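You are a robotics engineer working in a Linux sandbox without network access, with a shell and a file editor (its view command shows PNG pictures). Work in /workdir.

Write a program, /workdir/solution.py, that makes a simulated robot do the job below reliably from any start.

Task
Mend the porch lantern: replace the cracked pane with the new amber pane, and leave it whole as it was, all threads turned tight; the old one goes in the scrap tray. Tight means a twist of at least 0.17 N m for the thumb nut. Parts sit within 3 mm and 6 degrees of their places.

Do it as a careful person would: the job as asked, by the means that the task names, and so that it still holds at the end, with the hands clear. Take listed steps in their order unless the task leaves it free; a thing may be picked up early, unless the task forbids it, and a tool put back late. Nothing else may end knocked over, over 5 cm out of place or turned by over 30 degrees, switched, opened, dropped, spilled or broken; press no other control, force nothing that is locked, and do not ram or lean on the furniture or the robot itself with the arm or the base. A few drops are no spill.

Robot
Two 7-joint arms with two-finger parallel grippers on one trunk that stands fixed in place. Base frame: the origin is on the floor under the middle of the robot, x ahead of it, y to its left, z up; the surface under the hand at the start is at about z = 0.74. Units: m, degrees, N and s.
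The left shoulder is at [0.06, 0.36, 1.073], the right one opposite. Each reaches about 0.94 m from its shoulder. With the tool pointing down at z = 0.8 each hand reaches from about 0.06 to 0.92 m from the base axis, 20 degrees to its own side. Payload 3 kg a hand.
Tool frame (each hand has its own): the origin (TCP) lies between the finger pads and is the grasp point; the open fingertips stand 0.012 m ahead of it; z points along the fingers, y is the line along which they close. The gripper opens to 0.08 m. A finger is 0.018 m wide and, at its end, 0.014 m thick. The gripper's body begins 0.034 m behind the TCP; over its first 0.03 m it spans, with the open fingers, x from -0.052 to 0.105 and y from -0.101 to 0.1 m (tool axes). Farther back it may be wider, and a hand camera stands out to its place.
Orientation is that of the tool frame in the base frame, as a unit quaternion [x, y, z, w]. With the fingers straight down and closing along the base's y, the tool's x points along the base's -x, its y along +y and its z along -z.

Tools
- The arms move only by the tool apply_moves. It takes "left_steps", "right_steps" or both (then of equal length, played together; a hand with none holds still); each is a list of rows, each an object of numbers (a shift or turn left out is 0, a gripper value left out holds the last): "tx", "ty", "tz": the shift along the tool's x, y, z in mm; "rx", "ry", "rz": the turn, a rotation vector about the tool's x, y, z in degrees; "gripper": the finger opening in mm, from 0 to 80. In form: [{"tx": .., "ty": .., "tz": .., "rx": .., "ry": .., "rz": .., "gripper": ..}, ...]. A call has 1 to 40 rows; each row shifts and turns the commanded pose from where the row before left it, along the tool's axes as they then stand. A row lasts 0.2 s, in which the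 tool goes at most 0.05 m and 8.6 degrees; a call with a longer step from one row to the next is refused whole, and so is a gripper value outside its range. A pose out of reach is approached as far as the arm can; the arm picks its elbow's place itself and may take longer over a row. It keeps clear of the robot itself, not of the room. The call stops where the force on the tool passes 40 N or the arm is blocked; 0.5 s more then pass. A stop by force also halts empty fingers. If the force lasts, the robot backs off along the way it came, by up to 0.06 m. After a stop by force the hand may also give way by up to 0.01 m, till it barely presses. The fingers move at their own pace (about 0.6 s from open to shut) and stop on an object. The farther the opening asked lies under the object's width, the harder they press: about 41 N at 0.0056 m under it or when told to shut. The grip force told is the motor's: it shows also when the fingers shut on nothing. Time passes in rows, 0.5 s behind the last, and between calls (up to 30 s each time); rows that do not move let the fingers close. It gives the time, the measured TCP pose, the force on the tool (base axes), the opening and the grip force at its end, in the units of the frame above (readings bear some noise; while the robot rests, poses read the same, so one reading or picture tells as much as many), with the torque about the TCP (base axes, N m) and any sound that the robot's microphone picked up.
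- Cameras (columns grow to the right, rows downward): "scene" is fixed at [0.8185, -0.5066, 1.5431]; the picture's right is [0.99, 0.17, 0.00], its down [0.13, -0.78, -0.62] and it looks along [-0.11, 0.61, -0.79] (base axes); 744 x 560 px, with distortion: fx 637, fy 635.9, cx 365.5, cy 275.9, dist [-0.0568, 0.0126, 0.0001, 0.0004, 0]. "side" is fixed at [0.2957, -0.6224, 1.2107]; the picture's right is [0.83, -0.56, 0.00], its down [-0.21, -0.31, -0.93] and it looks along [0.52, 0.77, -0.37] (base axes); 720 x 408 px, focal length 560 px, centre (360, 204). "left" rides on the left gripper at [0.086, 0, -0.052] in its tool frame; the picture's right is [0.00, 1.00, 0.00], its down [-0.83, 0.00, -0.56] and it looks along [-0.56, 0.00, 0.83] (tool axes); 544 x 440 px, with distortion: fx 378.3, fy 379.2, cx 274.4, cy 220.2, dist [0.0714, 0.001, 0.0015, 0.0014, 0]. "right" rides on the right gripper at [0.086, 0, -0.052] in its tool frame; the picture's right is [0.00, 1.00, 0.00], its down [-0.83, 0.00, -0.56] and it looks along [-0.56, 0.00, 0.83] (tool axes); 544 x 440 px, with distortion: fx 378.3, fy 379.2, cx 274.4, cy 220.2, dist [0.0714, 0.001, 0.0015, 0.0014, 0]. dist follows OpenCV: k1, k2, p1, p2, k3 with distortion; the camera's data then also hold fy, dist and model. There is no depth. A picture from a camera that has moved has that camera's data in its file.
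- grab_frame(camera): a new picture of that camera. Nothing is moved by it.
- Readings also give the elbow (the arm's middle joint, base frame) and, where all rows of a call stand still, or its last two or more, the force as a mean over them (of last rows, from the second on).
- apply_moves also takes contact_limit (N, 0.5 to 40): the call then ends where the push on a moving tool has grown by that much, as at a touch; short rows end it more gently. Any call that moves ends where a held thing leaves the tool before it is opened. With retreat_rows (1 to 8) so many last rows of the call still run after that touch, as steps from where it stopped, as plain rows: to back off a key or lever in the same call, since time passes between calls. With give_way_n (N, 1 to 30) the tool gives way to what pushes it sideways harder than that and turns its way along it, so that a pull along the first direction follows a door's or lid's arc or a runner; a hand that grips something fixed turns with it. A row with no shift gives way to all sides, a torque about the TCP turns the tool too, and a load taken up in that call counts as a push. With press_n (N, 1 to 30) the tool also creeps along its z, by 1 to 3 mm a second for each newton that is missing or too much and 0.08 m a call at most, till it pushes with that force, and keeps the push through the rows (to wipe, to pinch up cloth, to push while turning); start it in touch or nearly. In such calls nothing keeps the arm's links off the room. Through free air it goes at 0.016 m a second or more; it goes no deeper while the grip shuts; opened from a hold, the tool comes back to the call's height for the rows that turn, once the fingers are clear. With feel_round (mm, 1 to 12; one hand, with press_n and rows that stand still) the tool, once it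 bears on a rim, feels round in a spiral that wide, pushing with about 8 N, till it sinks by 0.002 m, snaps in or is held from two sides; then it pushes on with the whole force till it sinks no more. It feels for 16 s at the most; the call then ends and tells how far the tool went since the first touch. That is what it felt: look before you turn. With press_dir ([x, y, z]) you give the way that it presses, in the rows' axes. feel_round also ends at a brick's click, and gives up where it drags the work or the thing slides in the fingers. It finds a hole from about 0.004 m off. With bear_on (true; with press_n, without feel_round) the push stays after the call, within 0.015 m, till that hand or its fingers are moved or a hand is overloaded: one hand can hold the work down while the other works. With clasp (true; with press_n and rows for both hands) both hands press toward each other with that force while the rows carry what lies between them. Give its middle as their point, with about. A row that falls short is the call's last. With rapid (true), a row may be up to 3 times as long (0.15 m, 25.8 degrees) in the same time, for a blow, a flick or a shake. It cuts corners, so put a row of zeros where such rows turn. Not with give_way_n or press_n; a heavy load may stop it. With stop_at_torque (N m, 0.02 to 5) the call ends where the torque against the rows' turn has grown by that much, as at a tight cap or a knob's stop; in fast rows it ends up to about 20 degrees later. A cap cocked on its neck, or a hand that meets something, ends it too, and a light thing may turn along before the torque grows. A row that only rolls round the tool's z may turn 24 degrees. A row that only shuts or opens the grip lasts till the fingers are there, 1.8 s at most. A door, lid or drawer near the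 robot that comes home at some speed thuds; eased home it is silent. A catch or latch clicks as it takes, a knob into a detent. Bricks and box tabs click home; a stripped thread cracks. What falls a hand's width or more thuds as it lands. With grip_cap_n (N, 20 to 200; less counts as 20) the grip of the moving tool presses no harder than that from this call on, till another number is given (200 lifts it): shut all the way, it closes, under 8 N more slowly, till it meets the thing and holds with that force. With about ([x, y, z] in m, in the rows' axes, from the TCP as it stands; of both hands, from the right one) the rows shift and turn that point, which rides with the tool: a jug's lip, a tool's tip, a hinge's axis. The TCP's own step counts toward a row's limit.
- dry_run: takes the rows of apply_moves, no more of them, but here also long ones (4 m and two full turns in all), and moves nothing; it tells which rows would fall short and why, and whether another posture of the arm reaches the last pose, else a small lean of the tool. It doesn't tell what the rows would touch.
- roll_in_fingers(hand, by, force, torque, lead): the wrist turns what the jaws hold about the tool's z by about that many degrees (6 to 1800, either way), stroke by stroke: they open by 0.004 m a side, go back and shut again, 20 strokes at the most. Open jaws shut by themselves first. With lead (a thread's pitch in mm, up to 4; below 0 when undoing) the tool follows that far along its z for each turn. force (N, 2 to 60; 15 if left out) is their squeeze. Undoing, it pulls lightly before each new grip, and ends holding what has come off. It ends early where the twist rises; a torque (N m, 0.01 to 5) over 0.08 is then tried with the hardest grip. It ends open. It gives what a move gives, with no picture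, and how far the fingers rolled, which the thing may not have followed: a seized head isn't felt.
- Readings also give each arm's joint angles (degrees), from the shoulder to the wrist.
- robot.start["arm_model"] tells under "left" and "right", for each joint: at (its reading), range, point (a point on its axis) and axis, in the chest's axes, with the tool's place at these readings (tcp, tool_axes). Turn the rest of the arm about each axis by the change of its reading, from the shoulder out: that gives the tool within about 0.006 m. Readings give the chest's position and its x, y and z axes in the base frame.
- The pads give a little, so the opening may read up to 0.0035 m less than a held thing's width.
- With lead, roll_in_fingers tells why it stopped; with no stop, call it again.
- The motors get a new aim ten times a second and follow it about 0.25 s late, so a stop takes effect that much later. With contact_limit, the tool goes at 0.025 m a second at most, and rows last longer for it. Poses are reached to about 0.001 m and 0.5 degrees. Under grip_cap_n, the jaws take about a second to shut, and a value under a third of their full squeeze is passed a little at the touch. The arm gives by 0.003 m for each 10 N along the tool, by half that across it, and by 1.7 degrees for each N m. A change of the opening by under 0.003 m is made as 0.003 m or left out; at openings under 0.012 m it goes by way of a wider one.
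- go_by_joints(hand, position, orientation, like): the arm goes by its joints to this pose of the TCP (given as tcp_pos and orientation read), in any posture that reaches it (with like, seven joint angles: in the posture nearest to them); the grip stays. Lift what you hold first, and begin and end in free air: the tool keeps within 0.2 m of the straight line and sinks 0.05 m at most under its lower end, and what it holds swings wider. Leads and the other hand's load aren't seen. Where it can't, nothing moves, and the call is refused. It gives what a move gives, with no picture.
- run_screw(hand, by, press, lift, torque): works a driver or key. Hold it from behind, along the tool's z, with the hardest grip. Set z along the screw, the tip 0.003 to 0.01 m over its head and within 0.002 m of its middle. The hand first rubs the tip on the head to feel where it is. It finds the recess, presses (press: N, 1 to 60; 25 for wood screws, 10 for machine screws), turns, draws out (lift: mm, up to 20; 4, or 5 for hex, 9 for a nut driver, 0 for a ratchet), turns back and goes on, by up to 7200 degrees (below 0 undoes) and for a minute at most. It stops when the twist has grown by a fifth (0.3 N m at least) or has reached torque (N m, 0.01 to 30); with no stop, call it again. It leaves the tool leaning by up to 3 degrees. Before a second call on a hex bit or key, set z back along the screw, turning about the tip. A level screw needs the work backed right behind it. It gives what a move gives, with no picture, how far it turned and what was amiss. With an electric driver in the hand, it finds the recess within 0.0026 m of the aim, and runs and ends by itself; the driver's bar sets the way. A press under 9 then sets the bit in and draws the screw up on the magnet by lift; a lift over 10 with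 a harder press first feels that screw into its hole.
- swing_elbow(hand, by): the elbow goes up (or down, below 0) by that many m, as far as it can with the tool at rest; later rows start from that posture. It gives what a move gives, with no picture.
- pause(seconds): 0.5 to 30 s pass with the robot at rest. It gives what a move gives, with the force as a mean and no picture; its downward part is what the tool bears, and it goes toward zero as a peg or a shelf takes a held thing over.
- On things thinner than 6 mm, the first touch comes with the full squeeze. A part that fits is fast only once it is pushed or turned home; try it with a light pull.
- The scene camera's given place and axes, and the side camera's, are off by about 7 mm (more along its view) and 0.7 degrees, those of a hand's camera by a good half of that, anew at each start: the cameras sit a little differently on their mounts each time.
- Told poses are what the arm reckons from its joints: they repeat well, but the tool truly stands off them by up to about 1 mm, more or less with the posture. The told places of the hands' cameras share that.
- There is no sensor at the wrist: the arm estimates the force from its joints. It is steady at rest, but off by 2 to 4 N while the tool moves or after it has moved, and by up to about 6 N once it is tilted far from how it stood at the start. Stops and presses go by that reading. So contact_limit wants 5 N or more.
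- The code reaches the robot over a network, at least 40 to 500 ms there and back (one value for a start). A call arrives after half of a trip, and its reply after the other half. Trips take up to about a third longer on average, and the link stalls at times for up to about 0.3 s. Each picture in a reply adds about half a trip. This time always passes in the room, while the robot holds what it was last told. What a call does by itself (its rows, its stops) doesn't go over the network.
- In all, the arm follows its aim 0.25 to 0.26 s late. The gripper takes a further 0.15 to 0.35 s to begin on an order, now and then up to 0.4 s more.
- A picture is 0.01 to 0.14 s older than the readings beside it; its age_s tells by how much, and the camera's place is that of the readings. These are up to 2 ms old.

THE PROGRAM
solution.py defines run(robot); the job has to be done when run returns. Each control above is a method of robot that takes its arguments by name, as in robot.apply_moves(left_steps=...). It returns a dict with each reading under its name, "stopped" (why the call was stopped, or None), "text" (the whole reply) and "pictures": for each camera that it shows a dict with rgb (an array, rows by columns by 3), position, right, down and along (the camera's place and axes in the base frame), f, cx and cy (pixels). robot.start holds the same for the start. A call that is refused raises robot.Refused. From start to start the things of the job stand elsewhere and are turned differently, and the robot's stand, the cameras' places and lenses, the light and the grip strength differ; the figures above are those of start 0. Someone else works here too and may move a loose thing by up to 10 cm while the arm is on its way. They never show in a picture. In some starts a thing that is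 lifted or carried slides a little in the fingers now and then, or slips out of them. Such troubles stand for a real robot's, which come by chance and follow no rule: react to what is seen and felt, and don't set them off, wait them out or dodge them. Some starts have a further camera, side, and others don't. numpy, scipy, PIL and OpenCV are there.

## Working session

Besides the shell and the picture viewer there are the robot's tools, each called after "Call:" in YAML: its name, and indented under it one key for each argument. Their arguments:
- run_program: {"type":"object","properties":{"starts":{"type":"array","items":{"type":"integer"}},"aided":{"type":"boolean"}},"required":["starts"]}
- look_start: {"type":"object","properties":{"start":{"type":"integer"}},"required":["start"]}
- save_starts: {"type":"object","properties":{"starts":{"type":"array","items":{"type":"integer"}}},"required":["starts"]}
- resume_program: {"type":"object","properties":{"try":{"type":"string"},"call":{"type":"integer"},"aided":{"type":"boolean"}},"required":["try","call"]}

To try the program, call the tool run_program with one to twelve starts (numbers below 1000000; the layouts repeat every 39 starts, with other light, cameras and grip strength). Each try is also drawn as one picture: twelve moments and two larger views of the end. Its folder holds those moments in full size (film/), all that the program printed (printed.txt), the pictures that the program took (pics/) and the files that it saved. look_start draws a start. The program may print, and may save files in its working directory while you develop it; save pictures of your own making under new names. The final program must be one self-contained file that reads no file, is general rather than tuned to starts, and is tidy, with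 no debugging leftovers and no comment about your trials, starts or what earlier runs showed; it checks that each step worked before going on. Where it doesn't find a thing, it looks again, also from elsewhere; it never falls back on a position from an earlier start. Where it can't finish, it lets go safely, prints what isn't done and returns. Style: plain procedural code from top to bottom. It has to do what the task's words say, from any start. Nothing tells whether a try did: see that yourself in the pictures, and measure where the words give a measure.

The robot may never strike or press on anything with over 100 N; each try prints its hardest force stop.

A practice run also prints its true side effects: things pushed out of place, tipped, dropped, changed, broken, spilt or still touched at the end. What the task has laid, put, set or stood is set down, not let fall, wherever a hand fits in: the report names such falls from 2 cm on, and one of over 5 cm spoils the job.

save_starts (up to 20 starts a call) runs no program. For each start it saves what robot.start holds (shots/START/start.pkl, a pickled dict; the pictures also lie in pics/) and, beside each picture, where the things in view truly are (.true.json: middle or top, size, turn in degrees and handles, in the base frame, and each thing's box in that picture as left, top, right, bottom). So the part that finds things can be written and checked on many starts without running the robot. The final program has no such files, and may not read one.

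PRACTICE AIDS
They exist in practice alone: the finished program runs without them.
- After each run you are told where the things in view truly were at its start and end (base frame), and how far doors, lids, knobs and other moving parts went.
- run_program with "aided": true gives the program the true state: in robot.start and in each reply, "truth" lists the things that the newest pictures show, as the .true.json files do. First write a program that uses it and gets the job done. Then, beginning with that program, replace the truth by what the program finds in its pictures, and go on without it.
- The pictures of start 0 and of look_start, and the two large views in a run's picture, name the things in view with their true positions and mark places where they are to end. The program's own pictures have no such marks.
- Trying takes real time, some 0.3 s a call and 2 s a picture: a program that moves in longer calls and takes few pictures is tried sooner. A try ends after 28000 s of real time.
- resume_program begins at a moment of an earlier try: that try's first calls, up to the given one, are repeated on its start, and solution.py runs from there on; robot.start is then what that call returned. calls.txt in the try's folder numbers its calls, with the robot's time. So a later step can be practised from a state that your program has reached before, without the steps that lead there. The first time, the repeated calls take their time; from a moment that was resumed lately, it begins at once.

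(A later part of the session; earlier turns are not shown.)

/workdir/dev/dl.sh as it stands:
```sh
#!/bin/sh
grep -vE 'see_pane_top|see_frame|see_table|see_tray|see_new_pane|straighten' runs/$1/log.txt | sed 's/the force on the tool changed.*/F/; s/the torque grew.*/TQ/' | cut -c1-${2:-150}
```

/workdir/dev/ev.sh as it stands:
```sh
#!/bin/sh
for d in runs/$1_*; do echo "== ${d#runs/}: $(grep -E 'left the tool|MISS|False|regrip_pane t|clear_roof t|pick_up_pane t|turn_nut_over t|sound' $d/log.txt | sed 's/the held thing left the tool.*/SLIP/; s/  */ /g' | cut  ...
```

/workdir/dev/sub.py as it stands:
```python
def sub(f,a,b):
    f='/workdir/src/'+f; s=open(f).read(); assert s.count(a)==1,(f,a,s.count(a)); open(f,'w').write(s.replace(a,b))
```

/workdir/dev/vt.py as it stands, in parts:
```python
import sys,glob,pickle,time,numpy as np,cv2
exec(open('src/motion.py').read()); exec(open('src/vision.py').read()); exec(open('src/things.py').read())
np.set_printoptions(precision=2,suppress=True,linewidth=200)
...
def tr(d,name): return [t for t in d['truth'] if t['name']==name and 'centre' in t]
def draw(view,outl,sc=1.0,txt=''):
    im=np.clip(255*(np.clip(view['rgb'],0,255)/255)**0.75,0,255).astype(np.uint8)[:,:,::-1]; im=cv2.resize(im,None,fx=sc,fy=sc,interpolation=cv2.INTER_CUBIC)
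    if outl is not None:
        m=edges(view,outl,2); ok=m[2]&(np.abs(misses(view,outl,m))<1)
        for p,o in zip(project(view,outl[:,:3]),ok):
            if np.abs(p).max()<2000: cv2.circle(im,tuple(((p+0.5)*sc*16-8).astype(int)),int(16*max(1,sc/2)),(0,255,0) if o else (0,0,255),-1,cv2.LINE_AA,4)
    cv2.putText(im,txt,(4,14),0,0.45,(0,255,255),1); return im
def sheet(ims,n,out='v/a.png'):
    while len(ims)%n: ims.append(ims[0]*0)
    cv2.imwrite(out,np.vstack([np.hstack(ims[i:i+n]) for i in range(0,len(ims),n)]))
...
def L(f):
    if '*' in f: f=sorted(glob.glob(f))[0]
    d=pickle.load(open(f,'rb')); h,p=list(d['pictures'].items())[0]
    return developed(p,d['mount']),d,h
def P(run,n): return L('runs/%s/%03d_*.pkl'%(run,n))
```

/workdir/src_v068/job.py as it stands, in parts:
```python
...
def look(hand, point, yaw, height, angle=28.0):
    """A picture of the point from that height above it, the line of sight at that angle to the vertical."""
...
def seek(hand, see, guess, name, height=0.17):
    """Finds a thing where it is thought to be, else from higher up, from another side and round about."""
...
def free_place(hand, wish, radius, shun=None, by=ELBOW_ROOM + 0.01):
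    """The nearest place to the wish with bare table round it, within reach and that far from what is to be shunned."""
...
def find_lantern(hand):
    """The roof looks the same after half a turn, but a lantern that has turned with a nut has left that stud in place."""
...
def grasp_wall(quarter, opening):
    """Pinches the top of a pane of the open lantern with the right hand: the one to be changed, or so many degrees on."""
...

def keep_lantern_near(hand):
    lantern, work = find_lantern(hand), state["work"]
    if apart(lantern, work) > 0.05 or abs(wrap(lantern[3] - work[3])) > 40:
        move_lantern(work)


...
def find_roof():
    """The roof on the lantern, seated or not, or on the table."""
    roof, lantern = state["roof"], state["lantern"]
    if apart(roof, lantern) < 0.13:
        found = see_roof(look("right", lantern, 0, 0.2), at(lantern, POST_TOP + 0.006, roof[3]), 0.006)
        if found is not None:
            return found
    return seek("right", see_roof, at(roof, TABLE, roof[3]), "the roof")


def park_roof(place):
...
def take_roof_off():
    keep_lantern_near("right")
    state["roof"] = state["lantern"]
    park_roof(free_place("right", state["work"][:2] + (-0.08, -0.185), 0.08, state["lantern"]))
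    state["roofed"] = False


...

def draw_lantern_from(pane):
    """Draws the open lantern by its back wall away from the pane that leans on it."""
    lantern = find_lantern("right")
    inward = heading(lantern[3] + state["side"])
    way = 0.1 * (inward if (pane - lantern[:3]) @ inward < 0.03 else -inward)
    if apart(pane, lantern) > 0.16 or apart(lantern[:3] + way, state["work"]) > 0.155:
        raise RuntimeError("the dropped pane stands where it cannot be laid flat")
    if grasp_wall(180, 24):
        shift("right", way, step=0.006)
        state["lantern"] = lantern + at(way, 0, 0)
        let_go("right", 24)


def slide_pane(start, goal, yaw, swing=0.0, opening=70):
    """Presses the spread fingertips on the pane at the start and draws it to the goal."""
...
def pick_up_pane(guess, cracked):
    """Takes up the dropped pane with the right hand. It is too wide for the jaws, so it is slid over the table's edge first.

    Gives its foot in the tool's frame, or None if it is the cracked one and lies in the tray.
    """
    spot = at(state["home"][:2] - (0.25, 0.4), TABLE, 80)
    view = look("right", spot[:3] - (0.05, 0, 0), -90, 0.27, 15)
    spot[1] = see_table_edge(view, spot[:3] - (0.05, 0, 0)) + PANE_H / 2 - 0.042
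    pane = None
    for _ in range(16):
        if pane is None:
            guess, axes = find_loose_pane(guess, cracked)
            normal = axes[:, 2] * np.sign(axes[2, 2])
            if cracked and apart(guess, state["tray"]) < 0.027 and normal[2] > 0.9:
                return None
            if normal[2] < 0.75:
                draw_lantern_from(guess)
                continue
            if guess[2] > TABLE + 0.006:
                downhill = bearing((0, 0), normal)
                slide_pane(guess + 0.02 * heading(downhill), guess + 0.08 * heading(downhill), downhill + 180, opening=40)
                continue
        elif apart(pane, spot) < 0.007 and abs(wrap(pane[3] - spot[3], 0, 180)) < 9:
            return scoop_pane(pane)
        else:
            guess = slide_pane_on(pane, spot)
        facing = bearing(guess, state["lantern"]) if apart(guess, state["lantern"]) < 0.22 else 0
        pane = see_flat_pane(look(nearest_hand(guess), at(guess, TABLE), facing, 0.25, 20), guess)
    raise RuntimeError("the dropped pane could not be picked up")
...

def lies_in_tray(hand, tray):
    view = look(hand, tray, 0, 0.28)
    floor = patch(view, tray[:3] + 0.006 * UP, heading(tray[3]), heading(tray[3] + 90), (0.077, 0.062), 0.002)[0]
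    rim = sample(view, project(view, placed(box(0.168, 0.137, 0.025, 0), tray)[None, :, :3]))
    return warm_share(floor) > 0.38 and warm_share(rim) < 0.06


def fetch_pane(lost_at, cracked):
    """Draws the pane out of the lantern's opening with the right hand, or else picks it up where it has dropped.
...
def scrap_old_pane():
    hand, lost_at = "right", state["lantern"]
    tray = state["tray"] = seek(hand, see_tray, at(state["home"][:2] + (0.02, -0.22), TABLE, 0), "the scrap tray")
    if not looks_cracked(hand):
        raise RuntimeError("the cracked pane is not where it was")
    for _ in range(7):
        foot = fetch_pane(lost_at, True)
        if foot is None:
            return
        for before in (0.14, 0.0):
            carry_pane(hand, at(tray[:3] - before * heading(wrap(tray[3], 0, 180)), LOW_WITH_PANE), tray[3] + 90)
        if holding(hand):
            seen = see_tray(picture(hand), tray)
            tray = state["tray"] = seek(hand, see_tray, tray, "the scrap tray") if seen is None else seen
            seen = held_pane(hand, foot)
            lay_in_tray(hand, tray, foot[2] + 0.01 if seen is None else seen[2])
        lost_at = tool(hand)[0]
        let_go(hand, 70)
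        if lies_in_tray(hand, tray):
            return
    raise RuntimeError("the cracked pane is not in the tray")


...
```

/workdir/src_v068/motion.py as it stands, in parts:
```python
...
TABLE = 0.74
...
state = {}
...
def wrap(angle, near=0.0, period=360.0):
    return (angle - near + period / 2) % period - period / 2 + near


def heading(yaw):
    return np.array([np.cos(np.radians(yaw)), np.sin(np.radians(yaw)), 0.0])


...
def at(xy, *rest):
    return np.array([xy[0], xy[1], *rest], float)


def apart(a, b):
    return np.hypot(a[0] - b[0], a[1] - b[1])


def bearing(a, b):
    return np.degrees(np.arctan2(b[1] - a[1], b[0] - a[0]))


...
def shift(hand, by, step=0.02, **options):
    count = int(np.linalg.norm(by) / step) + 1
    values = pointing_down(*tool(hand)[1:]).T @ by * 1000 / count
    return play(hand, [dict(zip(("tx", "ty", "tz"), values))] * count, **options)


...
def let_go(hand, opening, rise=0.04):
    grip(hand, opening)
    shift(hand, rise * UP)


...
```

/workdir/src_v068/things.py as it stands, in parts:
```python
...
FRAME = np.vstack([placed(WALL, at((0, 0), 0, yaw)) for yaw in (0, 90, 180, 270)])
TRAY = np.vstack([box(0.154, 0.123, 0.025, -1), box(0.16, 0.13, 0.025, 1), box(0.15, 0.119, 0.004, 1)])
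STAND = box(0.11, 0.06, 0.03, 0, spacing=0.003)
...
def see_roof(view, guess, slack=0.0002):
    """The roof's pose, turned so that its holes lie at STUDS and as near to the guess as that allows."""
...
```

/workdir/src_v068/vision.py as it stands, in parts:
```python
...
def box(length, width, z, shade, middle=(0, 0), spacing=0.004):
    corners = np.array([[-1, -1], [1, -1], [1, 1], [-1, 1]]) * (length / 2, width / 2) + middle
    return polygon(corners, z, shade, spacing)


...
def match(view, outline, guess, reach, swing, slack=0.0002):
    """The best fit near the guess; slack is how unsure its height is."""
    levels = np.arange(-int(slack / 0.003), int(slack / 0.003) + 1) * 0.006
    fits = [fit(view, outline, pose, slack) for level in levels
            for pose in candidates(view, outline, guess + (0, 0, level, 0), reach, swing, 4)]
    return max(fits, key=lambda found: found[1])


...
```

Call:
run_program:
  starts: [95,96,97,98,99,100,101,102,103,104,105,106]
  aided: true

```text
start 95: the program ran to its end; ended at 1473 s after 731 calls; force stops 0; side effects: none; picture: runs/068_start95/film.png
truly, at the start (base frame, m): amber pane middle [0.793, 0.333, 0.807], turned -4.0 degrees; amber pane middle [0.678, 0.099, 0.817], turned 0.0 degrees; amber pane middle [0.678, 0.191, 0.817], turned -180.0 degrees; lantern roof middle [0.678, 0.145, 0.905], turned -90.0 degrees; thumb nut middle [0.632, 0.191, 0.889], turned -90.0 degrees; thumb nut middle [0.724, 0.099, 0.889], turned -90.0 degrees; cracked pane middle [0.632, 0.145, 0.817], turned -90.0 degrees; scrap tray top [0.708, -0.09, 0.744], turned -90.0 degrees; lantern frame middle [0.678, 0.145, 0.815], turned -90.0 degrees; pine blank middle [0.698, 0.433, 0.749], turned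 0.0 degrees; scrap tray middle [0.708, -0.09, 0.752], turned -90.0 degrees; aluminum fence middle [0.698, 0.517, 0.766], turned 0.0 degrees; pane stand middle [0.793, 0.336, 0.755], turned -4.0 degrees; stop peg middle [0.658, 0.568, 0.767], turned -90.0 degrees; peg holder middle [0.698, 0.54, 0.75], turned -90.0 degrees; stop peg middle [0.738, 0.568, 0.767], turned -90.0 degrees
truly, at the end (base frame, m): amber pane middle [0.632, 0.144, 0.817], turned 90.0 degrees; amber pane middle [0.677, 0.191, 0.817], turned -180.0 degrees; lantern roof middle [0.678, 0.144, 0.905], turned -90.0 degrees; thumb nut middle [0.631, 0.19, 0.889], turned 89.0 degrees; thumb nut middle [0.724, 0.098, 0.889], turned 61.0 degrees; cracked pane middle [0.725, -0.091, 0.745], turned 90.0 degrees; scrap tray top [0.708, -0.09, 0.744], turned -90.0 degrees; star knob middle [0.57, 0.645, 0.752], turned 90.0 degrees
The lantern is mended.
clock 1472.3 pics 119 cpu 62

start 96: the program ran to its end; ended at 1516 s after 704 calls; force stops 0; side effects: none; picture: runs/068_start96/film.png
truly, at the start (base frame, m): amber pane middle [0.775, 0.281, 0.807], turned -29.0 degrees; amber pane middle [0.678, 0.049, 0.817], turned 0.0 degrees; amber pane middle [0.678, 0.141, 0.817], turned -180.0 degrees; lantern roof middle [0.678, 0.095, 0.905], turned -90.0 degrees; thumb nut middle [0.632, 0.141, 0.889], turned -90.0 degrees; thumb nut middle [0.724, 0.049, 0.889], turned -90.0 degrees; cracked pane middle [0.632, 0.095, 0.817], turned -90.0 degrees; scrap tray top [0.708, -0.14, 0.744], turned -90.0 degrees; aluminum fence middle [0.698, 0.467, 0.766], turned 0.0 degrees; pine blank middle [0.698, 0.383, 0.749], turned 0.0 degrees; stop peg middle [0.658, 0.518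, 0.767], turned -90.0 degrees; peg holder middle [0.698, 0.49, 0.75], turned -90.0 degrees; stop peg middle [0.738, 0.518, 0.767], turned -90.0 degrees; pane stand middle [0.777, 0.284, 0.755], turned -29.0 degrees; star knob middle [0.57, 0.595, 0.752], turned 90.0 degrees; lantern frame middle [0.678, 0.095, 0.815], turned -90.0 degrees
truly, at the end (base frame, m): amber pane middle [0.632, 0.094, 0.817], turned 90.0 degrees; lantern roof middle [0.679, 0.094, 0.905], turned -90.0 degrees; thumb nut middle [0.632, 0.14, 0.889], turned 95.0 degrees; thumb nut middle [0.724, 0.048, 0.889], turned 88.0 degrees; cracked pane middle [0.725, -0.143, 0.745], turned 90.0 degrees; scrap tray top [0.708, -0.14, 0.744], turned -90.0 degrees
The lantern is mended.
clock 1516.2 pics 112 cpu 57

start 97: the program ran to its end; ended at 1301 s after 713 calls; force stops 0; side effects: none; picture: runs/068_start97/film.png
truly, at the start (base frame, m): amber pane middle [0.695, 0.287, 0.807], turned -14.0 degrees; amber pane middle [0.678, 0.099, 0.817], turned 0.0 degrees; amber pane middle [0.678, 0.191, 0.817], turned -180.0 degrees; lantern roof middle [0.678, 0.145, 0.905], turned -90.0 degrees; thumb nut middle [0.632, 0.191, 0.889], turned -90.0 degrees; thumb nut middle [0.724, 0.099, 0.889], turned -90.0 degrees; cracked pane middle [0.632, 0.145, 0.817], turned -90.0 degrees; scrap tray top [0.708, -0.09, 0.744], turned -90.0 degrees; scrap tray middle [0.708, -0.09, 0.752], turned -90.0 degrees; lantern frame middle [0.678, 0.145, 0.815], turned -90.0 degrees; pane stand middle [0.696, 0.289, 0.755], turned -14.0 degrees
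truly, at the end (base frame, m): amber pane middle [0.632, 0.143, 0.817], turned 90.0 degrees; amber pane middle [0.679, 0.098, 0.817], turned 0.0 degrees; amber pane middle [0.678, 0.19, 0.817], turned -180.0 degrees; lantern roof middle [0.679, 0.144, 0.905], turned -90.0 degrees; thumb nut middle [0.632, 0.189, 0.889], turned 84.0 degrees; thumb nut middle [0.725, 0.098, 0.889], turned 71.0 degrees; cracked pane middle [0.725, -0.092, 0.745], turned 90.0 degrees; scrap tray top [0.708, -0.09, 0.744], turned -90.0 degrees; star knob middle [0.57, 0.645, 0.752], turned 90.0 degrees; stop peg middle [0.658, 0.568, 0.767], turned -90.0 degrees; aluminum fence middle [0.698, 0.517, 0.766], turned 0.0 degrees
The lantern is mended.
clock 1301.0 pics 112 cpu 57

start 98: the program ran to its end; ended at 1382 s after 745 calls; force stops 0; side effects: none; picture: runs/068_start98/film.png
truly, at the start (base frame, m): amber pane middle [0.594, 0.19, 0.807], turned 7.0 degrees; amber pane middle [0.678, -0.051, 0.817], turned 0.0 degrees; amber pane middle [0.724, -0.005, 0.817], turned 90.0 degrees; amber pane middle [0.678, 0.041, 0.817], turned -180.0 degrees; lantern roof middle [0.678, -0.005, 0.905], turned -90.0 degrees; thumb nut middle [0.632, 0.041, 0.889], turned -90.0 degrees; thumb nut middle [0.724, -0.051, 0.889], turned -90.0 degrees; cracked pane middle [0.632, -0.005, 0.817], turned -90.0 degrees; scrap tray top [0.708, -0.24, 0.744], turned -90.0 degrees; pane stand middle [0.594, 0.193, 0.755], turned 7.0 degrees; pine blank middle [0.698, 0.283, 0.749], turned 0.0 degrees; aluminum fence middle [0.698, 0.367, 0.766], turned 0.0 degrees; stop peg middle [0.658, 0.418, 0.767], turned -90.0 degrees; scrap tray middle [0.708, -0.24, 0.752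], turned -90.0 degrees; peg holder middle [0.698, 0.39, 0.75], turned -90.0 degrees; lantern frame middle [0.678, -0.005, 0.815], turned -90.0 degrees
truly, at the end (base frame, m): amber pane middle [0.632, -0.005, 0.817], turned 90.0 degrees; amber pane middle [0.725, -0.005, 0.817], turned 90.0 degrees; amber pane middle [0.678, 0.041, 0.817], turned -180.0 degrees; lantern roof middle [0.679, -0.005, 0.905], turned -90.0 degrees; thumb nut middle [0.632, 0.041, 0.889], turned 93.0 degrees; thumb nut middle [0.725, -0.051, 0.889], turned 47.0 degrees; cracked pane middle [0.725, -0.241, 0.745], turned 90.0 degrees; scrap tray top [0.708, -0.24, 0.744], turned -90.0 degrees
The lantern is mended.
clock 1382.1 pics 124 cpu 58

start 99: the program ran to its end; ended at 1591 s after 905 calls; force stops 0; side effects: none; picture: runs/068_start99/film.png
truly, at the start (base frame, m): amber pane middle [0.781, 0.274, 0.807], turned 23.0 degrees; amber pane middle [0.728, 0.049, 0.817], turned 0.0 degrees; amber pane middle [0.728, 0.141, 0.817], turned -180.0 degrees; lantern roof middle [0.728, 0.095, 0.905], turned -90.0 degrees; thumb nut middle [0.682, 0.141, 0.889], turned -90.0 degrees; thumb nut middle [0.774, 0.049, 0.889], turned -90.0 degrees; cracked pane middle [0.682, 0.095, 0.817], turned -90.0 degrees; scrap tray top [0.758, -0.14, 0.744], turned -90.0 degrees; scrap tray middle [0.758, -0.14, 0.752], turned -90.0 degrees
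truly, at the end (base frame, m): amber pane middle [0.683, 0.096, 0.817], turned 91.0 degrees; amber pane middle [0.73, 0.05, 0.817], turned 1.0 degrees; lantern roof middle [0.729, 0.096, 0.905], turned -90.0 degrees; thumb nut middle [0.683, 0.142, 0.889], turned 71.0 degrees; thumb nut middle [0.776, 0.05, 0.889], turned -162.0 degrees; cracked pane middle [0.775, -0.14, 0.745], turned -90.0 degrees; scrap tray top [0.758, -0.14, 0.744], turned -90.0 degrees; star knob middle [0.62, 0.595, 0.752], turned 90.0 degrees
The lantern is mended.
clock 1590.8 pics 158 cpu 68

start 100: the program ran to its end; ended at 1193 s after 700 calls; force stops 0; side effects: none; picture: runs/068_start100/film.png
truly, at the start (base frame, m): amber pane middle [0.663, 0.271, 0.807], turned -32.0 degrees; amber pane middle [0.678, 0.049, 0.817], turned 0.0 degrees; amber pane middle [0.724, 0.095, 0.817], turned 90.0 degrees; amber pane middle [0.678, 0.141, 0.817], turned -180.0 degrees; lantern roof middle [0.678, 0.095, 0.905], turned -90.0 degrees; thumb nut middle [0.632, 0.141, 0.889], turned -90.0 degrees; thumb nut middle [0.724, 0.049, 0.889], turned -90.0 degrees; cracked pane middle [0.632, 0.095, 0.817], turned -90.0 degrees; scrap tray top [0.708, -0.14, 0.744], turned -90.0 degrees; pane stand middle [0.665, 0.273, 0.755], turned -32.0 degrees; pine blank middle [0.698, 0.383, 0.749], turned 0.0 degrees; lantern frame middle [0.678, 0.095, 0.815], turned -90.0 degrees; aluminum fence middle [0.698, 0.467, 0.766], turned 0.0 degrees; scrap tray middle [0.708, -0.14, 0.752], turned -90.0 degrees; stop peg middle [0.658, 0.518, 0.767], turned -90.0 degrees; peg holder middle [0.698, 0.49, 0.75], turned -90.0 degrees
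truly, at the end (base frame, m): amber pane middle [0.631, 0.094, 0.817], turned 91.0 degrees; amber pane middle [0.678, 0.048, 0.817], turned 1.0 degrees; amber pane middle [0.724, 0.095, 0.817], turned 91.0 degrees; amber pane middle [0.677, 0.141, 0.817], turned -179.0 degrees; lantern roof middle [0.678, 0.094, 0.905], turned -89.0 degrees; thumb nut middle [0.631, 0.139, 0.889], turned 105.0 degrees; thumb nut middle [0.724, 0.049, 0.889], turned 58.0 degrees; cracked pane middle [0.725, -0.138, 0.745], turned 90.0 degrees; scrap tray top [0.708, -0.14, 0.744], turned -90.0 degrees
The lantern is mended.
clock 1192.5 pics 111 cpu 55

start 101: the program ran to its end; ended at 965 s after 426 calls; force stops 0; side effects: lantern frame was pushed out of place; scrap tray was pushed out of place; picture: runs/068_start101/film.png
truly, at the start (base frame, m): amber pane middle [0.725, 0.192, 0.807], turned -15.0 degrees; amber pane middle [0.678, -0.051, 0.817], turned 0.0 degrees; amber pane middle [0.724, -0.005, 0.817], turned 90.0 degrees; amber pane middle [0.678, 0.041, 0.817], turned -180.0 degrees; lantern roof middle [0.678, -0.005, 0.905], turned -90.0 degrees; thumb nut middle [0.632, 0.041, 0.889], turned -90.0 degrees; thumb nut middle [0.724, -0.051, 0.889], turned -90.0 degrees; cracked pane middle [0.632, -0.005, 0.817], turned -90.0 degrees; scrap tray top [0.708, -0.24, 0.744], turned -90.0 degrees; scrap tray middle [0.708, -0.24, 0.752], turned -90.0 degrees; lantern frame middle [0.678, -0.005, 0.815], turned -90.0 degrees; pane stand middle [0.726, 0.195, 0.755], turned -15.0 degrees; pine blank middle [0.698, 0.283, 0.749], turned 0.0 degrees; aluminum fence middle [0.698, 0.367, 0.766], turned 0.0 degrees; stop peg middle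 [0.658, 0.418, 0.767], turned -90.0 degrees; peg holder middle [0.698, 0.39, 0.75], turned -90.0 degrees
truly, at the end (base frame, m): amber pane middle [0.725, 0.192, 0.807], turned -15.0 degrees; amber pane middle [0.441, 0.021, 0.817], turned -179.0 degrees; amber pane middle [0.395, -0.026, 0.817], turned -89.0 degrees; amber pane middle [0.443, -0.071, 0.817], turned 2.0 degrees; lantern roof middle [0.364, -0.21, 0.767], turned 92.0 degrees; thumb nut middle [0.433, 0.213, 0.747], turned -157.0 degrees; thumb nut middle [0.483, 0.267, 0.747], turned -158.0 degrees; cracked pane middle [0.626, -0.098, 0.745], turned 90.0 degrees; scrap tray top [0.635, -0.115, 0.744], turned -90.0 degrees
Stopped, as the dropped pane could not be picked up. Not done: scrap old pane, fit new pane, put roof on, put nuts on, put lantern back
clock 964.8 pics 111 cpu 61

start 102: the program ran to its end; ended at 1368 s after 715 calls; force stops 0; side effects: none; picture: runs/068_start102/film.png
truly, at the start (base frame, m): amber pane middle [0.793, 0.115, 0.807], turned 23.0 degrees; amber pane middle [0.678, -0.101, 0.817], turned 0.0 degrees; amber pane middle [0.724, -0.055, 0.817], turned 90.0 degrees; amber pane middle [0.678, -0.009, 0.817], turned -180.0 degrees; lantern roof middle [0.678, -0.055, 0.905], turned -90.0 degrees; thumb nut middle [0.632, -0.009, 0.889], turned -90.0 degrees; thumb nut middle [0.724, -0.101, 0.889], turned -90.0 degrees; cracked pane middle [0.632, -0.055, 0.817], turned -90.0 degrees; scrap tray top [0.708, -0.29, 0.744], turned -90.0 degrees; scrap tray middle [0.708, -0.29, 0.752], turned -90.0 degrees; lantern frame middle [0.678, -0.055, 0.815], turned -90.0 degrees; pine blank middle [0.698, 0.233, 0.749], turned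 0.0 degrees; aluminum fence middle [0.698, 0.317, 0.766], turned 0.0 degrees; pane stand middle [0.792, 0.118, 0.755], turned 23.0 degrees; stop peg middle [0.658, 0.368, 0.767], turned -90.0 degrees; peg holder middle [0.698, 0.34, 0.75], turned -90.0 degrees
truly, at the end (base frame, m): amber pane middle [0.632, -0.055, 0.817], turned 90.0 degrees; amber pane middle [0.724, -0.055, 0.817], turned 90.0 degrees; amber pane middle [0.678, -0.009, 0.817], turned 180.0 degrees; lantern roof middle [0.678, -0.055, 0.905], turned -90.0 degrees; thumb nut middle [0.724, -0.101, 0.889], turned 133.0 degrees; thumb nut middle [0.632, -0.009, 0.889], turned 139.0 degrees; cracked pane middle [0.725, -0.291, 0.745], turned 90.0 degrees; scrap tray top [0.708, -0.29, 0.744], turned -90.0 degrees; star knob middle [0.57, 0.445, 0.752], turned 90.0 degrees
The lantern is mended.
clock 1367.4 pics 117 cpu 58

start 103: the program ran to its end; ended at 732 s after 420 calls; force stops 0; side effects: lantern frame was pushed out of place; picture: runs/068_start103/film.png
truly, at the start (base frame, m): amber pane middle [0.587, 0.176, 0.807], turned 33.0 degrees; amber pane middle [0.678, -0.001, 0.817], turned 0.0 degrees; amber pane middle [0.724, 0.045, 0.817], turned 90.0 degrees; amber pane middle [0.678, 0.091, 0.817], turned -180.0 degrees; lantern roof middle [0.678, 0.045, 0.905], turned -90.0 degrees; thumb nut middle [0.632, 0.091, 0.889], turned -90.0 degrees; thumb nut middle [0.724, -0.001, 0.889], turned -90.0 degrees; cracked pane middle [0.632, 0.045, 0.817], turned -90.0 degrees; scrap tray top [0.708, -0.19, 0.744], turned -90.0 degrees; pane stand middle [0.585, 0.178, 0.755], turned 33.0 degrees; aluminum fence middle [0.698, 0.417, 0.766], turned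 0.0 degrees; pine blank middle [0.698, 0.333, 0.749], turned 0.0 degrees; stop peg middle [0.658, 0.468, 0.767], turned -90.0 degrees; peg holder middle [0.698, 0.44, 0.75], turned -90.0 degrees; scrap tray middle [0.708, -0.19, 0.752], turned -90.0 degrees; stop peg middle [0.738, 0.468, 0.767], turned -90.0 degrees
truly, at the end (base frame, m): amber pane middle [0.491, 0.027, 0.817], turned -88.0 degrees; amber pane middle [0.444, 0.072, 0.817], turned -178.0 degrees; amber pane middle [0.399, 0.024, 0.817], turned -88.0 degrees; amber pane middle [0.447, -0.021, 0.817], turned 2.0 degrees; lantern roof middle [0.398, -0.098, 0.776], turned 92.0 degrees; thumb nut middle [0.433, 0.265, 0.747], turned -179.0 degrees; thumb nut middle [0.374, 0.221, 0.747], turned 149.0 degrees; cracked pane middle [0.725, -0.192, 0.745], turned 90.0 degrees; scrap tray top [0.708, -0.19, 0.744], turned -90.0 degrees; star knob middle [0.57, 0.545, 0.752], turned 90.0 degrees
Stopped, as the roof is not to be seen. Not done: put roof on, put nuts on, put lantern back
clock 732.1 pics 84 cpu 49

start 104: the program ran to its end; ended at 1523 s after 872 calls; force stops 0; side effects: none; picture: runs/068_start104/film.png
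truly, at the start (base frame, m): amber pane middle [0.711, 0.171, 0.807], turned 23.0 degrees; amber pane middle [0.678, -0.051, 0.817], turned 0.0 degrees; amber pane middle [0.678, 0.041, 0.817], turned -180.0 degrees; lantern roof middle [0.678, -0.005, 0.905], turned -90.0 degrees; thumb nut middle [0.632, 0.041, 0.889], turned -90.0 degrees; thumb nut middle [0.724, -0.051, 0.889], turned -90.0 degrees; cracked pane middle [0.632, -0.005, 0.817], turned -90.0 degrees; scrap tray top [0.708, -0.24, 0.744], turned -90.0 degrees; pane stand middle [0.71, 0.174, 0.755], turned 23.0 degrees; pine blank middle [0.698, 0.283, 0.749], turned 0.0 degrees; aluminum fence middle [0.698, 0.367, 0.766], turned 0.0 degrees; stop peg middle [0.658, 0.418, 0.767], turned -90.0 degrees; peg holder middle [0.698, 0.39, 0.75], turned -90.0 degrees; stop peg middle [0.738, 0.418, 0.767], turned -90.0 degrees; lantern frame middle [0.678, -0.005, 0.815], turned -90.0 degrees; star knob middle [0.57, 0.495, 0.752], turned 90.0 degrees
truly, at the end (base frame, m): amber pane middle [0.633, -0.005, 0.817], turned 90.0 degrees; lantern roof middle [0.679, -0.005, 0.905], turned -90.0 degrees; thumb nut middle [0.725, -0.05, 0.889], turned 123.0 degrees; thumb nut middle [0.633, 0.041, 0.889], turned 27.0 degrees; cracked pane middle [0.725, -0.24, 0.745], turned 90.0 degrees; scrap tray top [0.708, -0.24, 0.744], turned -90.0 degrees; star knob middle [0.57, 0.495, 0.752], turned 90.0 degrees
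The lantern is mended.
clock 1522.9 pics 144 cpu 62

start 105: the program ran to its end; ended at 1553 s after 719 calls; force stops 0; side effects: none; picture: runs/068_start105/film.png
truly, at the start (base frame, m): amber pane middle [0.71, 0.124, 0.807], turned -14.0 degrees; amber pane middle [0.728, -0.101, 0.817], turned 0.0 degrees; amber pane middle [0.728, -0.009, 0.817], turned -180.0 degrees; lantern roof middle [0.728, -0.055, 0.905], turned -90.0 degrees; thumb nut middle [0.682, -0.009, 0.889], turned -90.0 degrees; thumb nut middle [0.774, -0.101, 0.889], turned -90.0 degrees; cracked pane middle [0.682, -0.055, 0.817], turned -90.0 degrees; scrap tray top [0.758, -0.29, 0.744], turned -90.0 degrees; pane stand middle [0.711, 0.127, 0.755], turned -14.0 degrees; pine blank middle [0.748, 0.233, 0.749], turned 0.0 degrees; lantern frame middle [0.728, -0.055, 0.815], turned -90.0 degrees; aluminum fence middle [0.748, 0.317, 0.766], turned 0.0 degrees; scrap tray middle [0.758, -0.29, 0.752], turned -90.0 degrees; stop peg middle [0.708, 0.368, 0.767], turned -90.0 degrees; peg holder middle [0.748, 0.34, 0.75], turned -90.0 degrees; star knob middle [0.62, 0.445, 0.752], turned 90.0 degrees
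truly, at the end (base frame, m): amber pane middle [0.682, -0.055, 0.817], turned 90.0 degrees; amber pane middle [0.728, -0.1, 0.817], turned 0.0 degrees; amber pane middle [0.728, -0.008, 0.817], turned -180.0 degrees; lantern roof middle [0.728, -0.055, 0.905], turned -90.0 degrees; thumb nut middle [0.682, -0.009, 0.889], turned 81.0 degrees; thumb nut middle [0.774, -0.101, 0.889], turned 25.0 degrees; cracked pane middle [0.775, -0.292, 0.745], turned 90.0 degrees; scrap tray top [0.758, -0.29, 0.744], turned -90.0 degrees
The lantern is mended.
clock 1552.3 pics 113 cpu 56

start 106: the program ran to its end; ended at 1186 s after 688 calls; force stops 0; side effects: none; picture: runs/068_start106/film.png
truly, at the start (base frame, m): amber pane middle [0.606, 0.276, 0.807], turned -26.0 degrees; amber pane middle [0.678, 0.049, 0.817], turned 0.0 degrees; amber pane middle [0.678, 0.141, 0.817], turned -180.0 degrees; lantern roof middle [0.678, 0.095, 0.905], turned -90.0 degrees; thumb nut middle [0.632, 0.141, 0.889], turned -90.0 degrees; thumb nut middle [0.724, 0.049, 0.889], turned -90.0 degrees; cracked pane middle [0.632, 0.095, 0.817], turned -90.0 degrees; scrap tray top [0.708, -0.14, 0.744], turned -90.0 degrees; scrap tray middle [0.708, -0.14, 0.752], turned -90.0 degrees; pane stand middle [0.607, 0.279, 0.755], turned -26.0 degrees; pine blank middle [0.698, 0.383, 0.749], turned 0.0 degrees; aluminum fence middle [0.698, 0.467, 0.766], turned 0.0 degrees; stop peg middle [0.658, 0.518, 0.767], turned -90.0 degrees; lantern frame middle [0.678, 0.095, 0.815], turned -90.0 degrees; peg holder middle [0.698, 0.49, 0.75], turned -90.0 degrees; lantern leaflet middle [0.933, 0.016, 0.873], turned -91.0 degrees
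truly, at the end (base frame, m): amber pane middle [0.631, 0.095, 0.817], turned 90.0 degrees; lantern roof middle [0.677, 0.095, 0.905], turned -90.0 degrees; thumb nut middle [0.631, 0.141, 0.889], turned 117.0 degrees; thumb nut middle [0.722, 0.049, 0.889], turned 110.0 degrees; cracked pane middle [0.725, -0.139, 0.745], turned 90.0 degrees; scrap tray top [0.708, -0.14, 0.744], turned -90.0 degrees
The lantern is mended.
clock 1185.9 pics 109 cpu 55
```

```bash
cd /workdir && sh dev/ev.sh 068 | cut -c1-420; echo "--- 101"; grep -vE 'straighten|see_pane_top|see_table' runs/068_start101/log.txt | sed 's/the force on the tool changed.*/F/' | sed -n '/> scrap_old_pane/,$p' | head -42 | cut -c1-135; echo "--- 103"; sh dev/dl.sh 068_start103 130 | sed -n '/> put_roof_on/,$p' | head -24
```

```text
== 068_start100: 
== 068_start101:  ! t647 r [0.6547 -0.2419 0.9097] y90 w0.0 SLIP; lies_in_tray #56 False; > pick_up_pane t664 [0.6547 -0.2419 0.9097] True;
== 068_start102:  grasp MISS t814 [0.5026 0.2005 0.7946] w0.0445;
== 068_start103:  ! t448 l [0.3751 0.2207 0.8665] y-0 w0.0 SLIP; set_down #44 False; > clear_roof t450; ! t696 r [0.4121 -0.0504 0.9601] y66 w0.0 SLIP;
== 068_start104:  ! t680 r [0.3639 -0.2105 0.9602] y66 w0.0 SLIP; grasp MISS t748 [0.3740 0.1720 0.8149] w0.0444; ! t812 l [0.3734 0.1719 0.9592] y-25 w0.0 SLIP; start_nut #87 False; > clear_roof t812; > turn_nut_over t856 True; centre_nut #96 False;
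== 068_start105: 
== 068_start106: 
== 068_start95:  ! t588 r [0.3610 -0.0844 0.8504] y66 w0.0 SLIP; set_down #51 False; ! t816 r [0.3613 -0.0860 0.9610] y66 w0.0 SLIP;
== 068_start96: 
== 068_start97: 
== 068_start98:  ! t817 l [0.3788 0.1665 0.8336] y-26 w0.0 SLIP; start_nut #82 False; > clear_roof t817;
== 068_start99:  ! t439 l [0.4298 0.2640 0.7776] y0 w0.0 SLIP; set_down #44 False; > clear_roof t442; ! t552 r [0.6223 -0.0245 0.9734] y90 w0.0 SLIP; lies_in_tray #60 False; > pick_up_pane t569 [0.6223 -0.0245 0.9734] True; ! t850 r [0.4126 -0.1100 0.8790] y66 w0.0 SLIP; ! t936 l [0.4418 0.1675 0.9604] y36 w0.0 SLIP; start_nut #98 False; > clear_roof t936; ! t1014 l [0.4254 0.2695 0.8807] y-0 w0.0 SLIP; set_down #110
--- 101
> scrap_old_pane t595
 see_tray #50 [0.7081 -0.2409 0.7399 -0.2278] q0.59 T:tray d[0.1, -0.9] z0.752 y-90 t0
 see_frame #51 [0.4414 -0.0263 0.8779 -178.7] q0.89 T:frame d[-0.6, -1.3] z0.815 y91 t0
 see_cracks #52 0.1243
 > fetch_pane t612 [0.4412 -0.0264 0.8780 -179.0] True
  see_frame #53 [0.4416 -0.0264 0.8780 -178.7] q0.88 T:frame d[-0.4, -1.4] z0.815 y91 t0
  see_cracks #54 0.1206
  see_frame #55 [0.4416 -0.0268 0.8779 -178.7] q0.82 T:frame d[-0.4, -1.8] z0.815 y91 t0
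  grasp ok t636 [0.4875 -0.0254 0.8587] w0.0024
 fetch_pane #55 [0.0000 0.0000 0.1010]
 ! t647 r [0.6547 -0.2419 0.9097] y90 w0.0 the held thing left the tool; the commanded pose is 
 lies_in_tray #56 False
 > fetch_pane t654 [0.6547 -0.2419 0.9097] True
  see_frame #57 [0.4413 -0.0265 0.8778 -178.7] q0.78 T:frame d[-0.7, -1.5] z0.815 y91 t0
  see_cracks #58 None
  > pick_up_pane t664 [0.6547 -0.2419 0.9097] True
   > find_loose_pane t673 [0.6547 -0.2419 0.9097] True
    see_loose_panes #60 ()
    see_loose_panes #61 ()
    see_loose_panes #62 ()
    see_loose_panes #63 ([0.6718 -0.2431 0.7530 133.4 132.3 -11.0])
    see_loose_panes #64 ([0.6732 -0.2401 0.7540 -122.5 -121.4 12.6])
    see_cracks #64 0.1092
   find_loose_pane #64 ([0.6732 -0.2401 0.7540],[0.0075 0.9819 -0.1894 0.9998 -0.0106 -0.0151 -0.0168 -0.1893 -0.9818])
   > slide_pane t697 [0.6931 -0.2385 0.7540] [0.7529 -0.2337 0.7540] 184.5
    ! t714 r [0.6929 -0.2388 0.7591] y185 w0.0403 F
   > find_loose_pane t718 [0.6732 -0.2401 0.7540] True
    see_loose_panes #65 ([0.7582 -0.2493 0.7503 -124.4 -128.4 -11.0])
    see_loose_panes #66 ([0.7596 -0.2511 0.7417 -127.6 126.4 -0.5876])
    see_cracks #66 0.08833
   find_loose_pane #66 ([0.7596 -0.2511 0.7417],[0.0092 -0.9999 0.0093 -1.0000 -0.0092 0.0001 -0.0000 -0.0093 -1.0000])
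   see_flat_pane #67 None q0.53
   > find_loose_pane t738 [0.7596 -0.2511 0.7417] True
    see_loose_panes #68 ([0.7579 -0.2510 0.7444 -125.4 -125.9 -0.2262])
    see_loose_panes #69 ([0.7595 -0.2508 0.7420 126.2 127.6 0.8266])
    see_cracks #69 0.1114
   find_loose_pane #69 ([0.7595 -0.2508 0.7420],[-0.0109 0.9999 0.0130 0.9999 0.0109 0.0001 0.0000 0.0130 -0.9999])
   see_flat_pane #70 None q0.56
   > find_loose_pane t753 [0.7595 -0.2508 0.7420] True
    see_loose_panes #71 ([0.7574 -0.2514 0.7427 -127.5 126.7 1.5954])
    see_loose_panes #72 ([0.7596 -0.2511 0.7414 -126.8 -127.9 -0.2247])
    see_cracks #72 0.1001
--- 103
> put_roof_on t660
 see_roof #73 [0.3649 -0.1596 0.7401 -177.9] q0.79 T:roof d[0.9, 1.4] z0.767 y92 t0
 see_roof #75 [0.3648 -0.1598 0.7405 -178.0] q0.91 T:roof d[0.8, 1.2] z0.767 y92 t0
 grasp ok t692 [0.3650 -0.1600 0.7780] w0.0328
 ! t696 r [0.4121 -0.0504 0.9601] y66 w0.0 the held thing left the tool; the commanded pose is 
 see_roof #76 None q0.46
 see_roof #77 None q0.45
 see_roof #78 None q0.55
 see_roof #79 None q0.51
 see_roof #80 None q0.47
 see_roof #81 None q0.44
 see_roof #82 None q0.47
 see_roof #83 None q0.55
 see_roof #84 None q0.48
> withdraw t727
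```

```bash
cd /workdir && cat > /tmp/a.py <<'E'
exec(open('dev/vt.py').read())
ims=[]
for run,ns in (('068_start101',(56,64,66)),('068_start103',(76,77,78))):
    for n in ns:
        v,d,h=P(run,n); print(n,[(t['name'][:9],t['centre'],t['tilt'],round(t['yaw'])) for t in d['truth'] if 'centre' in t and t['name'] in(('cracked pane','scrap tray') if '101' in run else ('lantern roof','lantern frame'))])
        ims.append(draw(v,None,0.8,str(n)))
sheet(ims,3)
E
python /tmp/a.py
```

```text
56 [('cracked p', [0.672, -0.239, 0.758], 102, 90), ('scrap tra', [0.708, -0.24, 0.752], 0, -90)]
64 [('cracked p', [0.672, -0.239, 0.758], 102, 90), ('scrap tra', [0.708, -0.24, 0.752], 0, -90)]
66 [('cracked p', [0.758, -0.249, 0.745], 90, 91), ('scrap tra', [0.741, -0.237, 0.752], 0, -90)]
76 [('lantern r', [0.398, -0.098, 0.776], 8, 92), ('lantern f', [0.445, 0.026, 0.815], 0, 92)]
77 [('lantern r', [0.398, -0.098, 0.776], 8, 92), ('lantern f', [0.445, 0.026, 0.815], 0, 92)]
78 [('lantern r', [0.398, -0.098, 0.776], 8, 92), ('lantern f', [0.445, 0.026, 0.815], 0, 92)]
```

View /workdir/v/a.png

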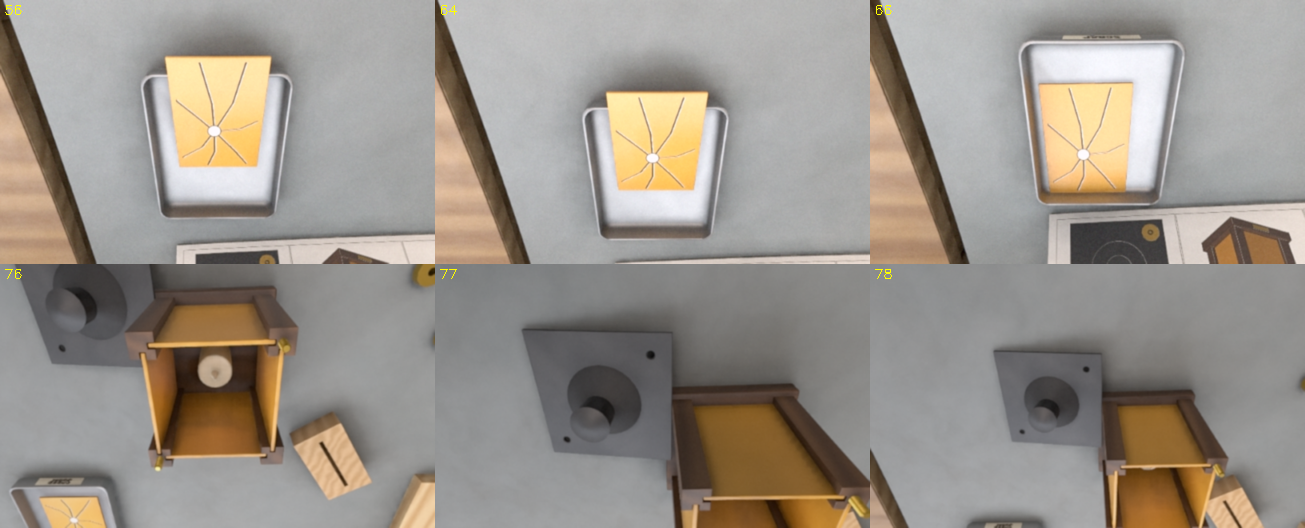

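```bash
cd /workdir && cat > /tmp/e.py <<'E'
exec(open('dev/sub.py').read())
sub('job.py','''def draw_lantern_from(pane):
    """Draws the open lantern by its back wall away from the pane that leans on it."""
    lantern = find_lantern("right")
    inward = heading(lantern[3] + state["side"])
    way = 0.1 * (inward if (pane - lantern[:3]) @ inward < 0.03 else -inward)
    if apart(pane, lantern) > 0.16 or apart(lantern[:3] + way, state["work"]) > 0.155:
        raise RuntimeError("the dropped pane stands where it cannot be laid flat")
    if grasp_wall(180, 24):
        shift("right", way, step=0.006)
        state["lantern"] = lantern + at(way, 0, 0)
        let_go("right", 24)


''','')
sub('job.py','''def keep_lantern_near(hand):''','''def draw_lantern_from(thing, quarters):
    """Draws the open lantern by one of those walls away from the dropped thing that leans on it."""
    lantern = find_lantern("right")
    quarter = min(quarters, key=lambda yaw: abs(wrap(lantern[3] + state["side"] + yaw - bearing(lantern, thing))))
    inward = heading(lantern[3] + state["side"] + quarter)
    way = 0.1 * (inward if (thing[:3] - lantern[:3]) @ inward < -0.03 else -inward)
    if apart(thing, lantern) > 0.18 or apart(lantern[:3] + way, state["work"]) > 0.155:
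        raise RuntimeError("a dropped part stands where it cannot be laid flat")
    if grasp_wall(quarter, 24):
        shift("right", way, step=0.006)
        state["lantern"] = lantern + at(way, 0, 0)
        let_go("right", 24)


def keep_lantern_near(hand):''')
sub('job.py','''    return seek("right", see_roof, at(roof, TABLE, roof[3]), "the roof")
''','''    guess = at(roof, TABLE, roof[3])
    found = see_roof(look("right", guess, 0, 0.36), guess)
    guess = guess if found is None else found
    if apart(guess, lantern) < 0.165:
        draw_lantern_from(guess, (0, 90, 180, 270))
    return seek("right", see_roof, guess, "the roof")
''')
sub('job.py','''    state["roof"] = state["lantern"]
    park_roof(free_place("right", state["work"][:2] + (-0.08, -0.185), 0.08, state["lantern"]))
    state["roofed"] = False
''','''    state["roof"], state["roofed"] = state["lantern"], False
    park_roof(free_place("right", state["work"][:2] + (-0.08, -0.185), 0.08, state["lantern"]))
''')
sub('job.py','''            if cracked and apart(guess, state["tray"]) < 0.027 and normal[2] > 0.9:
                return None
            if normal[2] < 0.75:
                draw_lantern_from(guess)
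                continue
            if guess[2] > TABLE + 0.006:
                downhill = bearing((0, 0), normal)
''','''            downhill, tray = bearing((0, 0), normal), state["tray"]
            if cracked and apart(guess, tray) < 0.065:
                lead, swing = 0.012 * heading(downhill), wrap(tray[3] - bearing((0, 0), axes[:, 1]), 0, 180)
                slide_pane(guess + lead, tray[:3] + lead, wrap(downhill, 0, 180), swing, 40)
                return None
            if normal[2] < 0.75:
                draw_lantern_from(guess, (180,))
                continue
            if guess[2] > TABLE + 0.006:
''')
sub('job.py',"or None if it is the cracked one and lies in the tray.","or None if it is the cracked one and could be slid into the tray.")
sub('job.py','''def lies_in_tray(hand, tray):
    view = look(hand, tray, 0, 0.28)
''','''def lies_in_tray(hand):
    view = look(hand, state["tray"], 0, 0.28)
    tray = state["tray"] = match(view, TRAY, state["tray"], 0.06, 20)[0]
''')
sub('job.py','''    tray = state["tray"] = seek(hand, see_tray, at(state["home"][:2] + (0.02, -0.22), TABLE, 0), "the scrap tray")
''','''    state["tray"] = seek(hand, see_tray, at(state["home"][:2] + (0.02, -0.22), TABLE, 0), "the scrap tray")
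''')
sub('job.py','''        foot = fetch_pane(lost_at, True)
        if foot is None:
            return
''','''        foot, tray = fetch_pane(lost_at, True), state["tray"]
''')
sub('job.py',"if lies_in_tray(hand, tray):","if lies_in_tray(hand):")
E
python /tmp/e.py; cat > /tmp/a.py <<'E'
exec(open('dev/vt.py').read())
E=[]
for f in sorted(glob.glob('runs/06[018]*/*lies_in_tray.pkl'))+glob.glob('runs/068_start101/06[46]_*.pkl'):
    v,d,h=L(f); T=tr(d,'scrap tray'); g=d['state']['tray']+(0.02,-0.01,0,5)
    p,q=match(v,TRAY,g,0.06,20)
    if T: E.append([*((p[:2]-T[0]['centre'][:2])*1000),wrap(p[3]-T[0]['yaw']-90,0,180),q])
E=np.array(E); print(len(E),np.abs(E).max(0),E[:,3].min()); print(E[-2:])
E
python /tmp/a.py; python dev/res.py 068_start101 56 'hand="right"
lost_at=tool(hand)[0]
for _ in range(3):
    if lies_in_tray(hand): break
    print(fetch_pane(lost_at,True)); lost_at=tool(hand)[0]; let_go(hand,70)
print(_)'
```

```text
38 [14.08  3.13  0.66  0.65] 0.44258373205741625
[[-0.91 -0.69 -0.18  0.45]
 [-1.21 -1.21 -0.11  0.55]]
1641 solution.py
call ['295', '654.7'] clock 654.4
```

```bash
cd /workdir && cat > /tmp/a.py <<'E'
exec(open('dev/vt.py').read())
RIM=TRAY[TRAY[:,2]>0.01]
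Vs=[L(f)+(f,) for f in sorted(glob.glob('runs/0[56][0168]*/*lies_in_tray.pkl'))+glob.glob('runs/068_start101/06[46]_*.pkl')]
for name,O in (('full',TRAY),('rim',RIM)):
  for off in ((0,0,0,0),(0.02,-0.01,0,5)):
    E=[];F=[]
    for v,d,h,f in Vs:
        T=tr(d,'scrap tray'); p,q=match(v,O,d['state']['tray']+off,0.06,20)
        if T: E.append([*((p[:2]-T[0]['centre'][:2])*1000),wrap(p[3]-T[0]['yaw']-90,0,180),q]); F.append(f)
    E=np.array(E); print(name,off,len(E),np.abs(E).max(0),E[:,3].min(),[(F[i][5:17],E[i]) for i in np.flatnonzero(np.abs(E[:,:2]).max(1)>4)])
E
python /tmp/a.py
```

```text
full (0, 0, 0, 0) 60 [14.08  3.13  0.63  0.65] 0.4258373205741627 [('056_start56/', array([-5.66,  1.14,  0.11,  0.43])), ('056_start57/', array([-5.99,  2.06, -0.29,  0.44])), ('056_start58/', array([ 4.41,  1.63, -0.5 ,  0.48])), ('058_start69/', array([-5.1 ,  2.6 , -0.29,  0.43])), ('060_start74/', array([-5.99, -0.54, -0.58,  0.46])), ('060_start75/', array([-4.8 ,  0.15, -0.25,  0.5 ])), ('060_start77/', array([-4.72,  0.8 , -0.48,  0.51])), ('060_start79/', array([-6.37, -0.22, -0.26,  0.46])), ('060_start80/', array([-5.73,  1.16, -0.05,  0.51])), ('061_start87/', array([-7.17,  0.82, -0.26,  0.46])), ('068_start101', array([-14.08,  -0.77,  -0.28,   0.47])), ('068_start97/', array([-4.91,  0.88, -0.35,  0.45]))]
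full (0.02, -0.01, 0, 5) 60 [14.08  3.13  0.66  0.65] 0.423444976076555 [('056_start56/', array([-5.65,  1.15,  0.11,  0.44])), ('056_start57/', array([-6.61,  2.07, -0.31,  0.45])), ('058_start69/', array([-5.14,  2.6 , -0.26,  0.42])), ('060_start74/', array([-5.99, -0.53, -0.59,  0.46])), ('060_start75/', array([-4.81,  0.15, -0.25,  0.51])), ('060_start79/', array([-6.36, -0.22, -0.27,  0.46])), ('060_start80/', array([-5.75,  1.16, -0.06,  0.51])), ('061_start87/', array([-7.12,  0.82, -0.26,  0.46])), ('061_start94/', array([-4.72,  1.89, -0.3 ,  0.46])), ('068_start101', array([-14.08,  -0.77,  -0.28,   0.47])), ('068_start97/', array([-4.86,  0.88, -0.35,  0.45]))]
rim (0, 0, 0, 0) 60 [3.06 2.52 0.55 0.68] 0.48936170212765956 []
rim (0.02, -0.01, 0, 5) 60 [3.06 3.02 0.55 0.68] 0.48936170212765956 []
```

```bash
cd /workdir && cat > /tmp/e.py <<'E'
exec(open('dev/sub.py').read())
sub('things.py',"TRAY = np.vstack([box(0.154, 0.123, 0.025, -1), box(0.16, 0.13, 0.025, 1), box(0.15, 0.119, 0.004, 1)])","TRAY_RIM = np.vstack([box(0.154, 0.123, 0.025, -1), box(0.16, 0.13, 0.025, 1)])\nTRAY = np.vstack([TRAY_RIM, box(0.15, 0.119, 0.004, 1)])")
sub('job.py','match(view, TRAY, state["tray"], 0.06, 20)','match(view, TRAY_RIM, state["tray"], 0.06, 20)')
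E
python /tmp/e.py; python dev/res.py 068_start101 56 'hand="right"
lost_at=tool(hand)[0]
for _ in range(3):
    if lies_in_tray(hand): break
    print(fetch_pane(lost_at,True)); lost_at=tool(hand)[0]; let_go(hand,70)
print(_)'
```

```text
1642 solution.py
call ['295', '654.7'] clock 654.4
```

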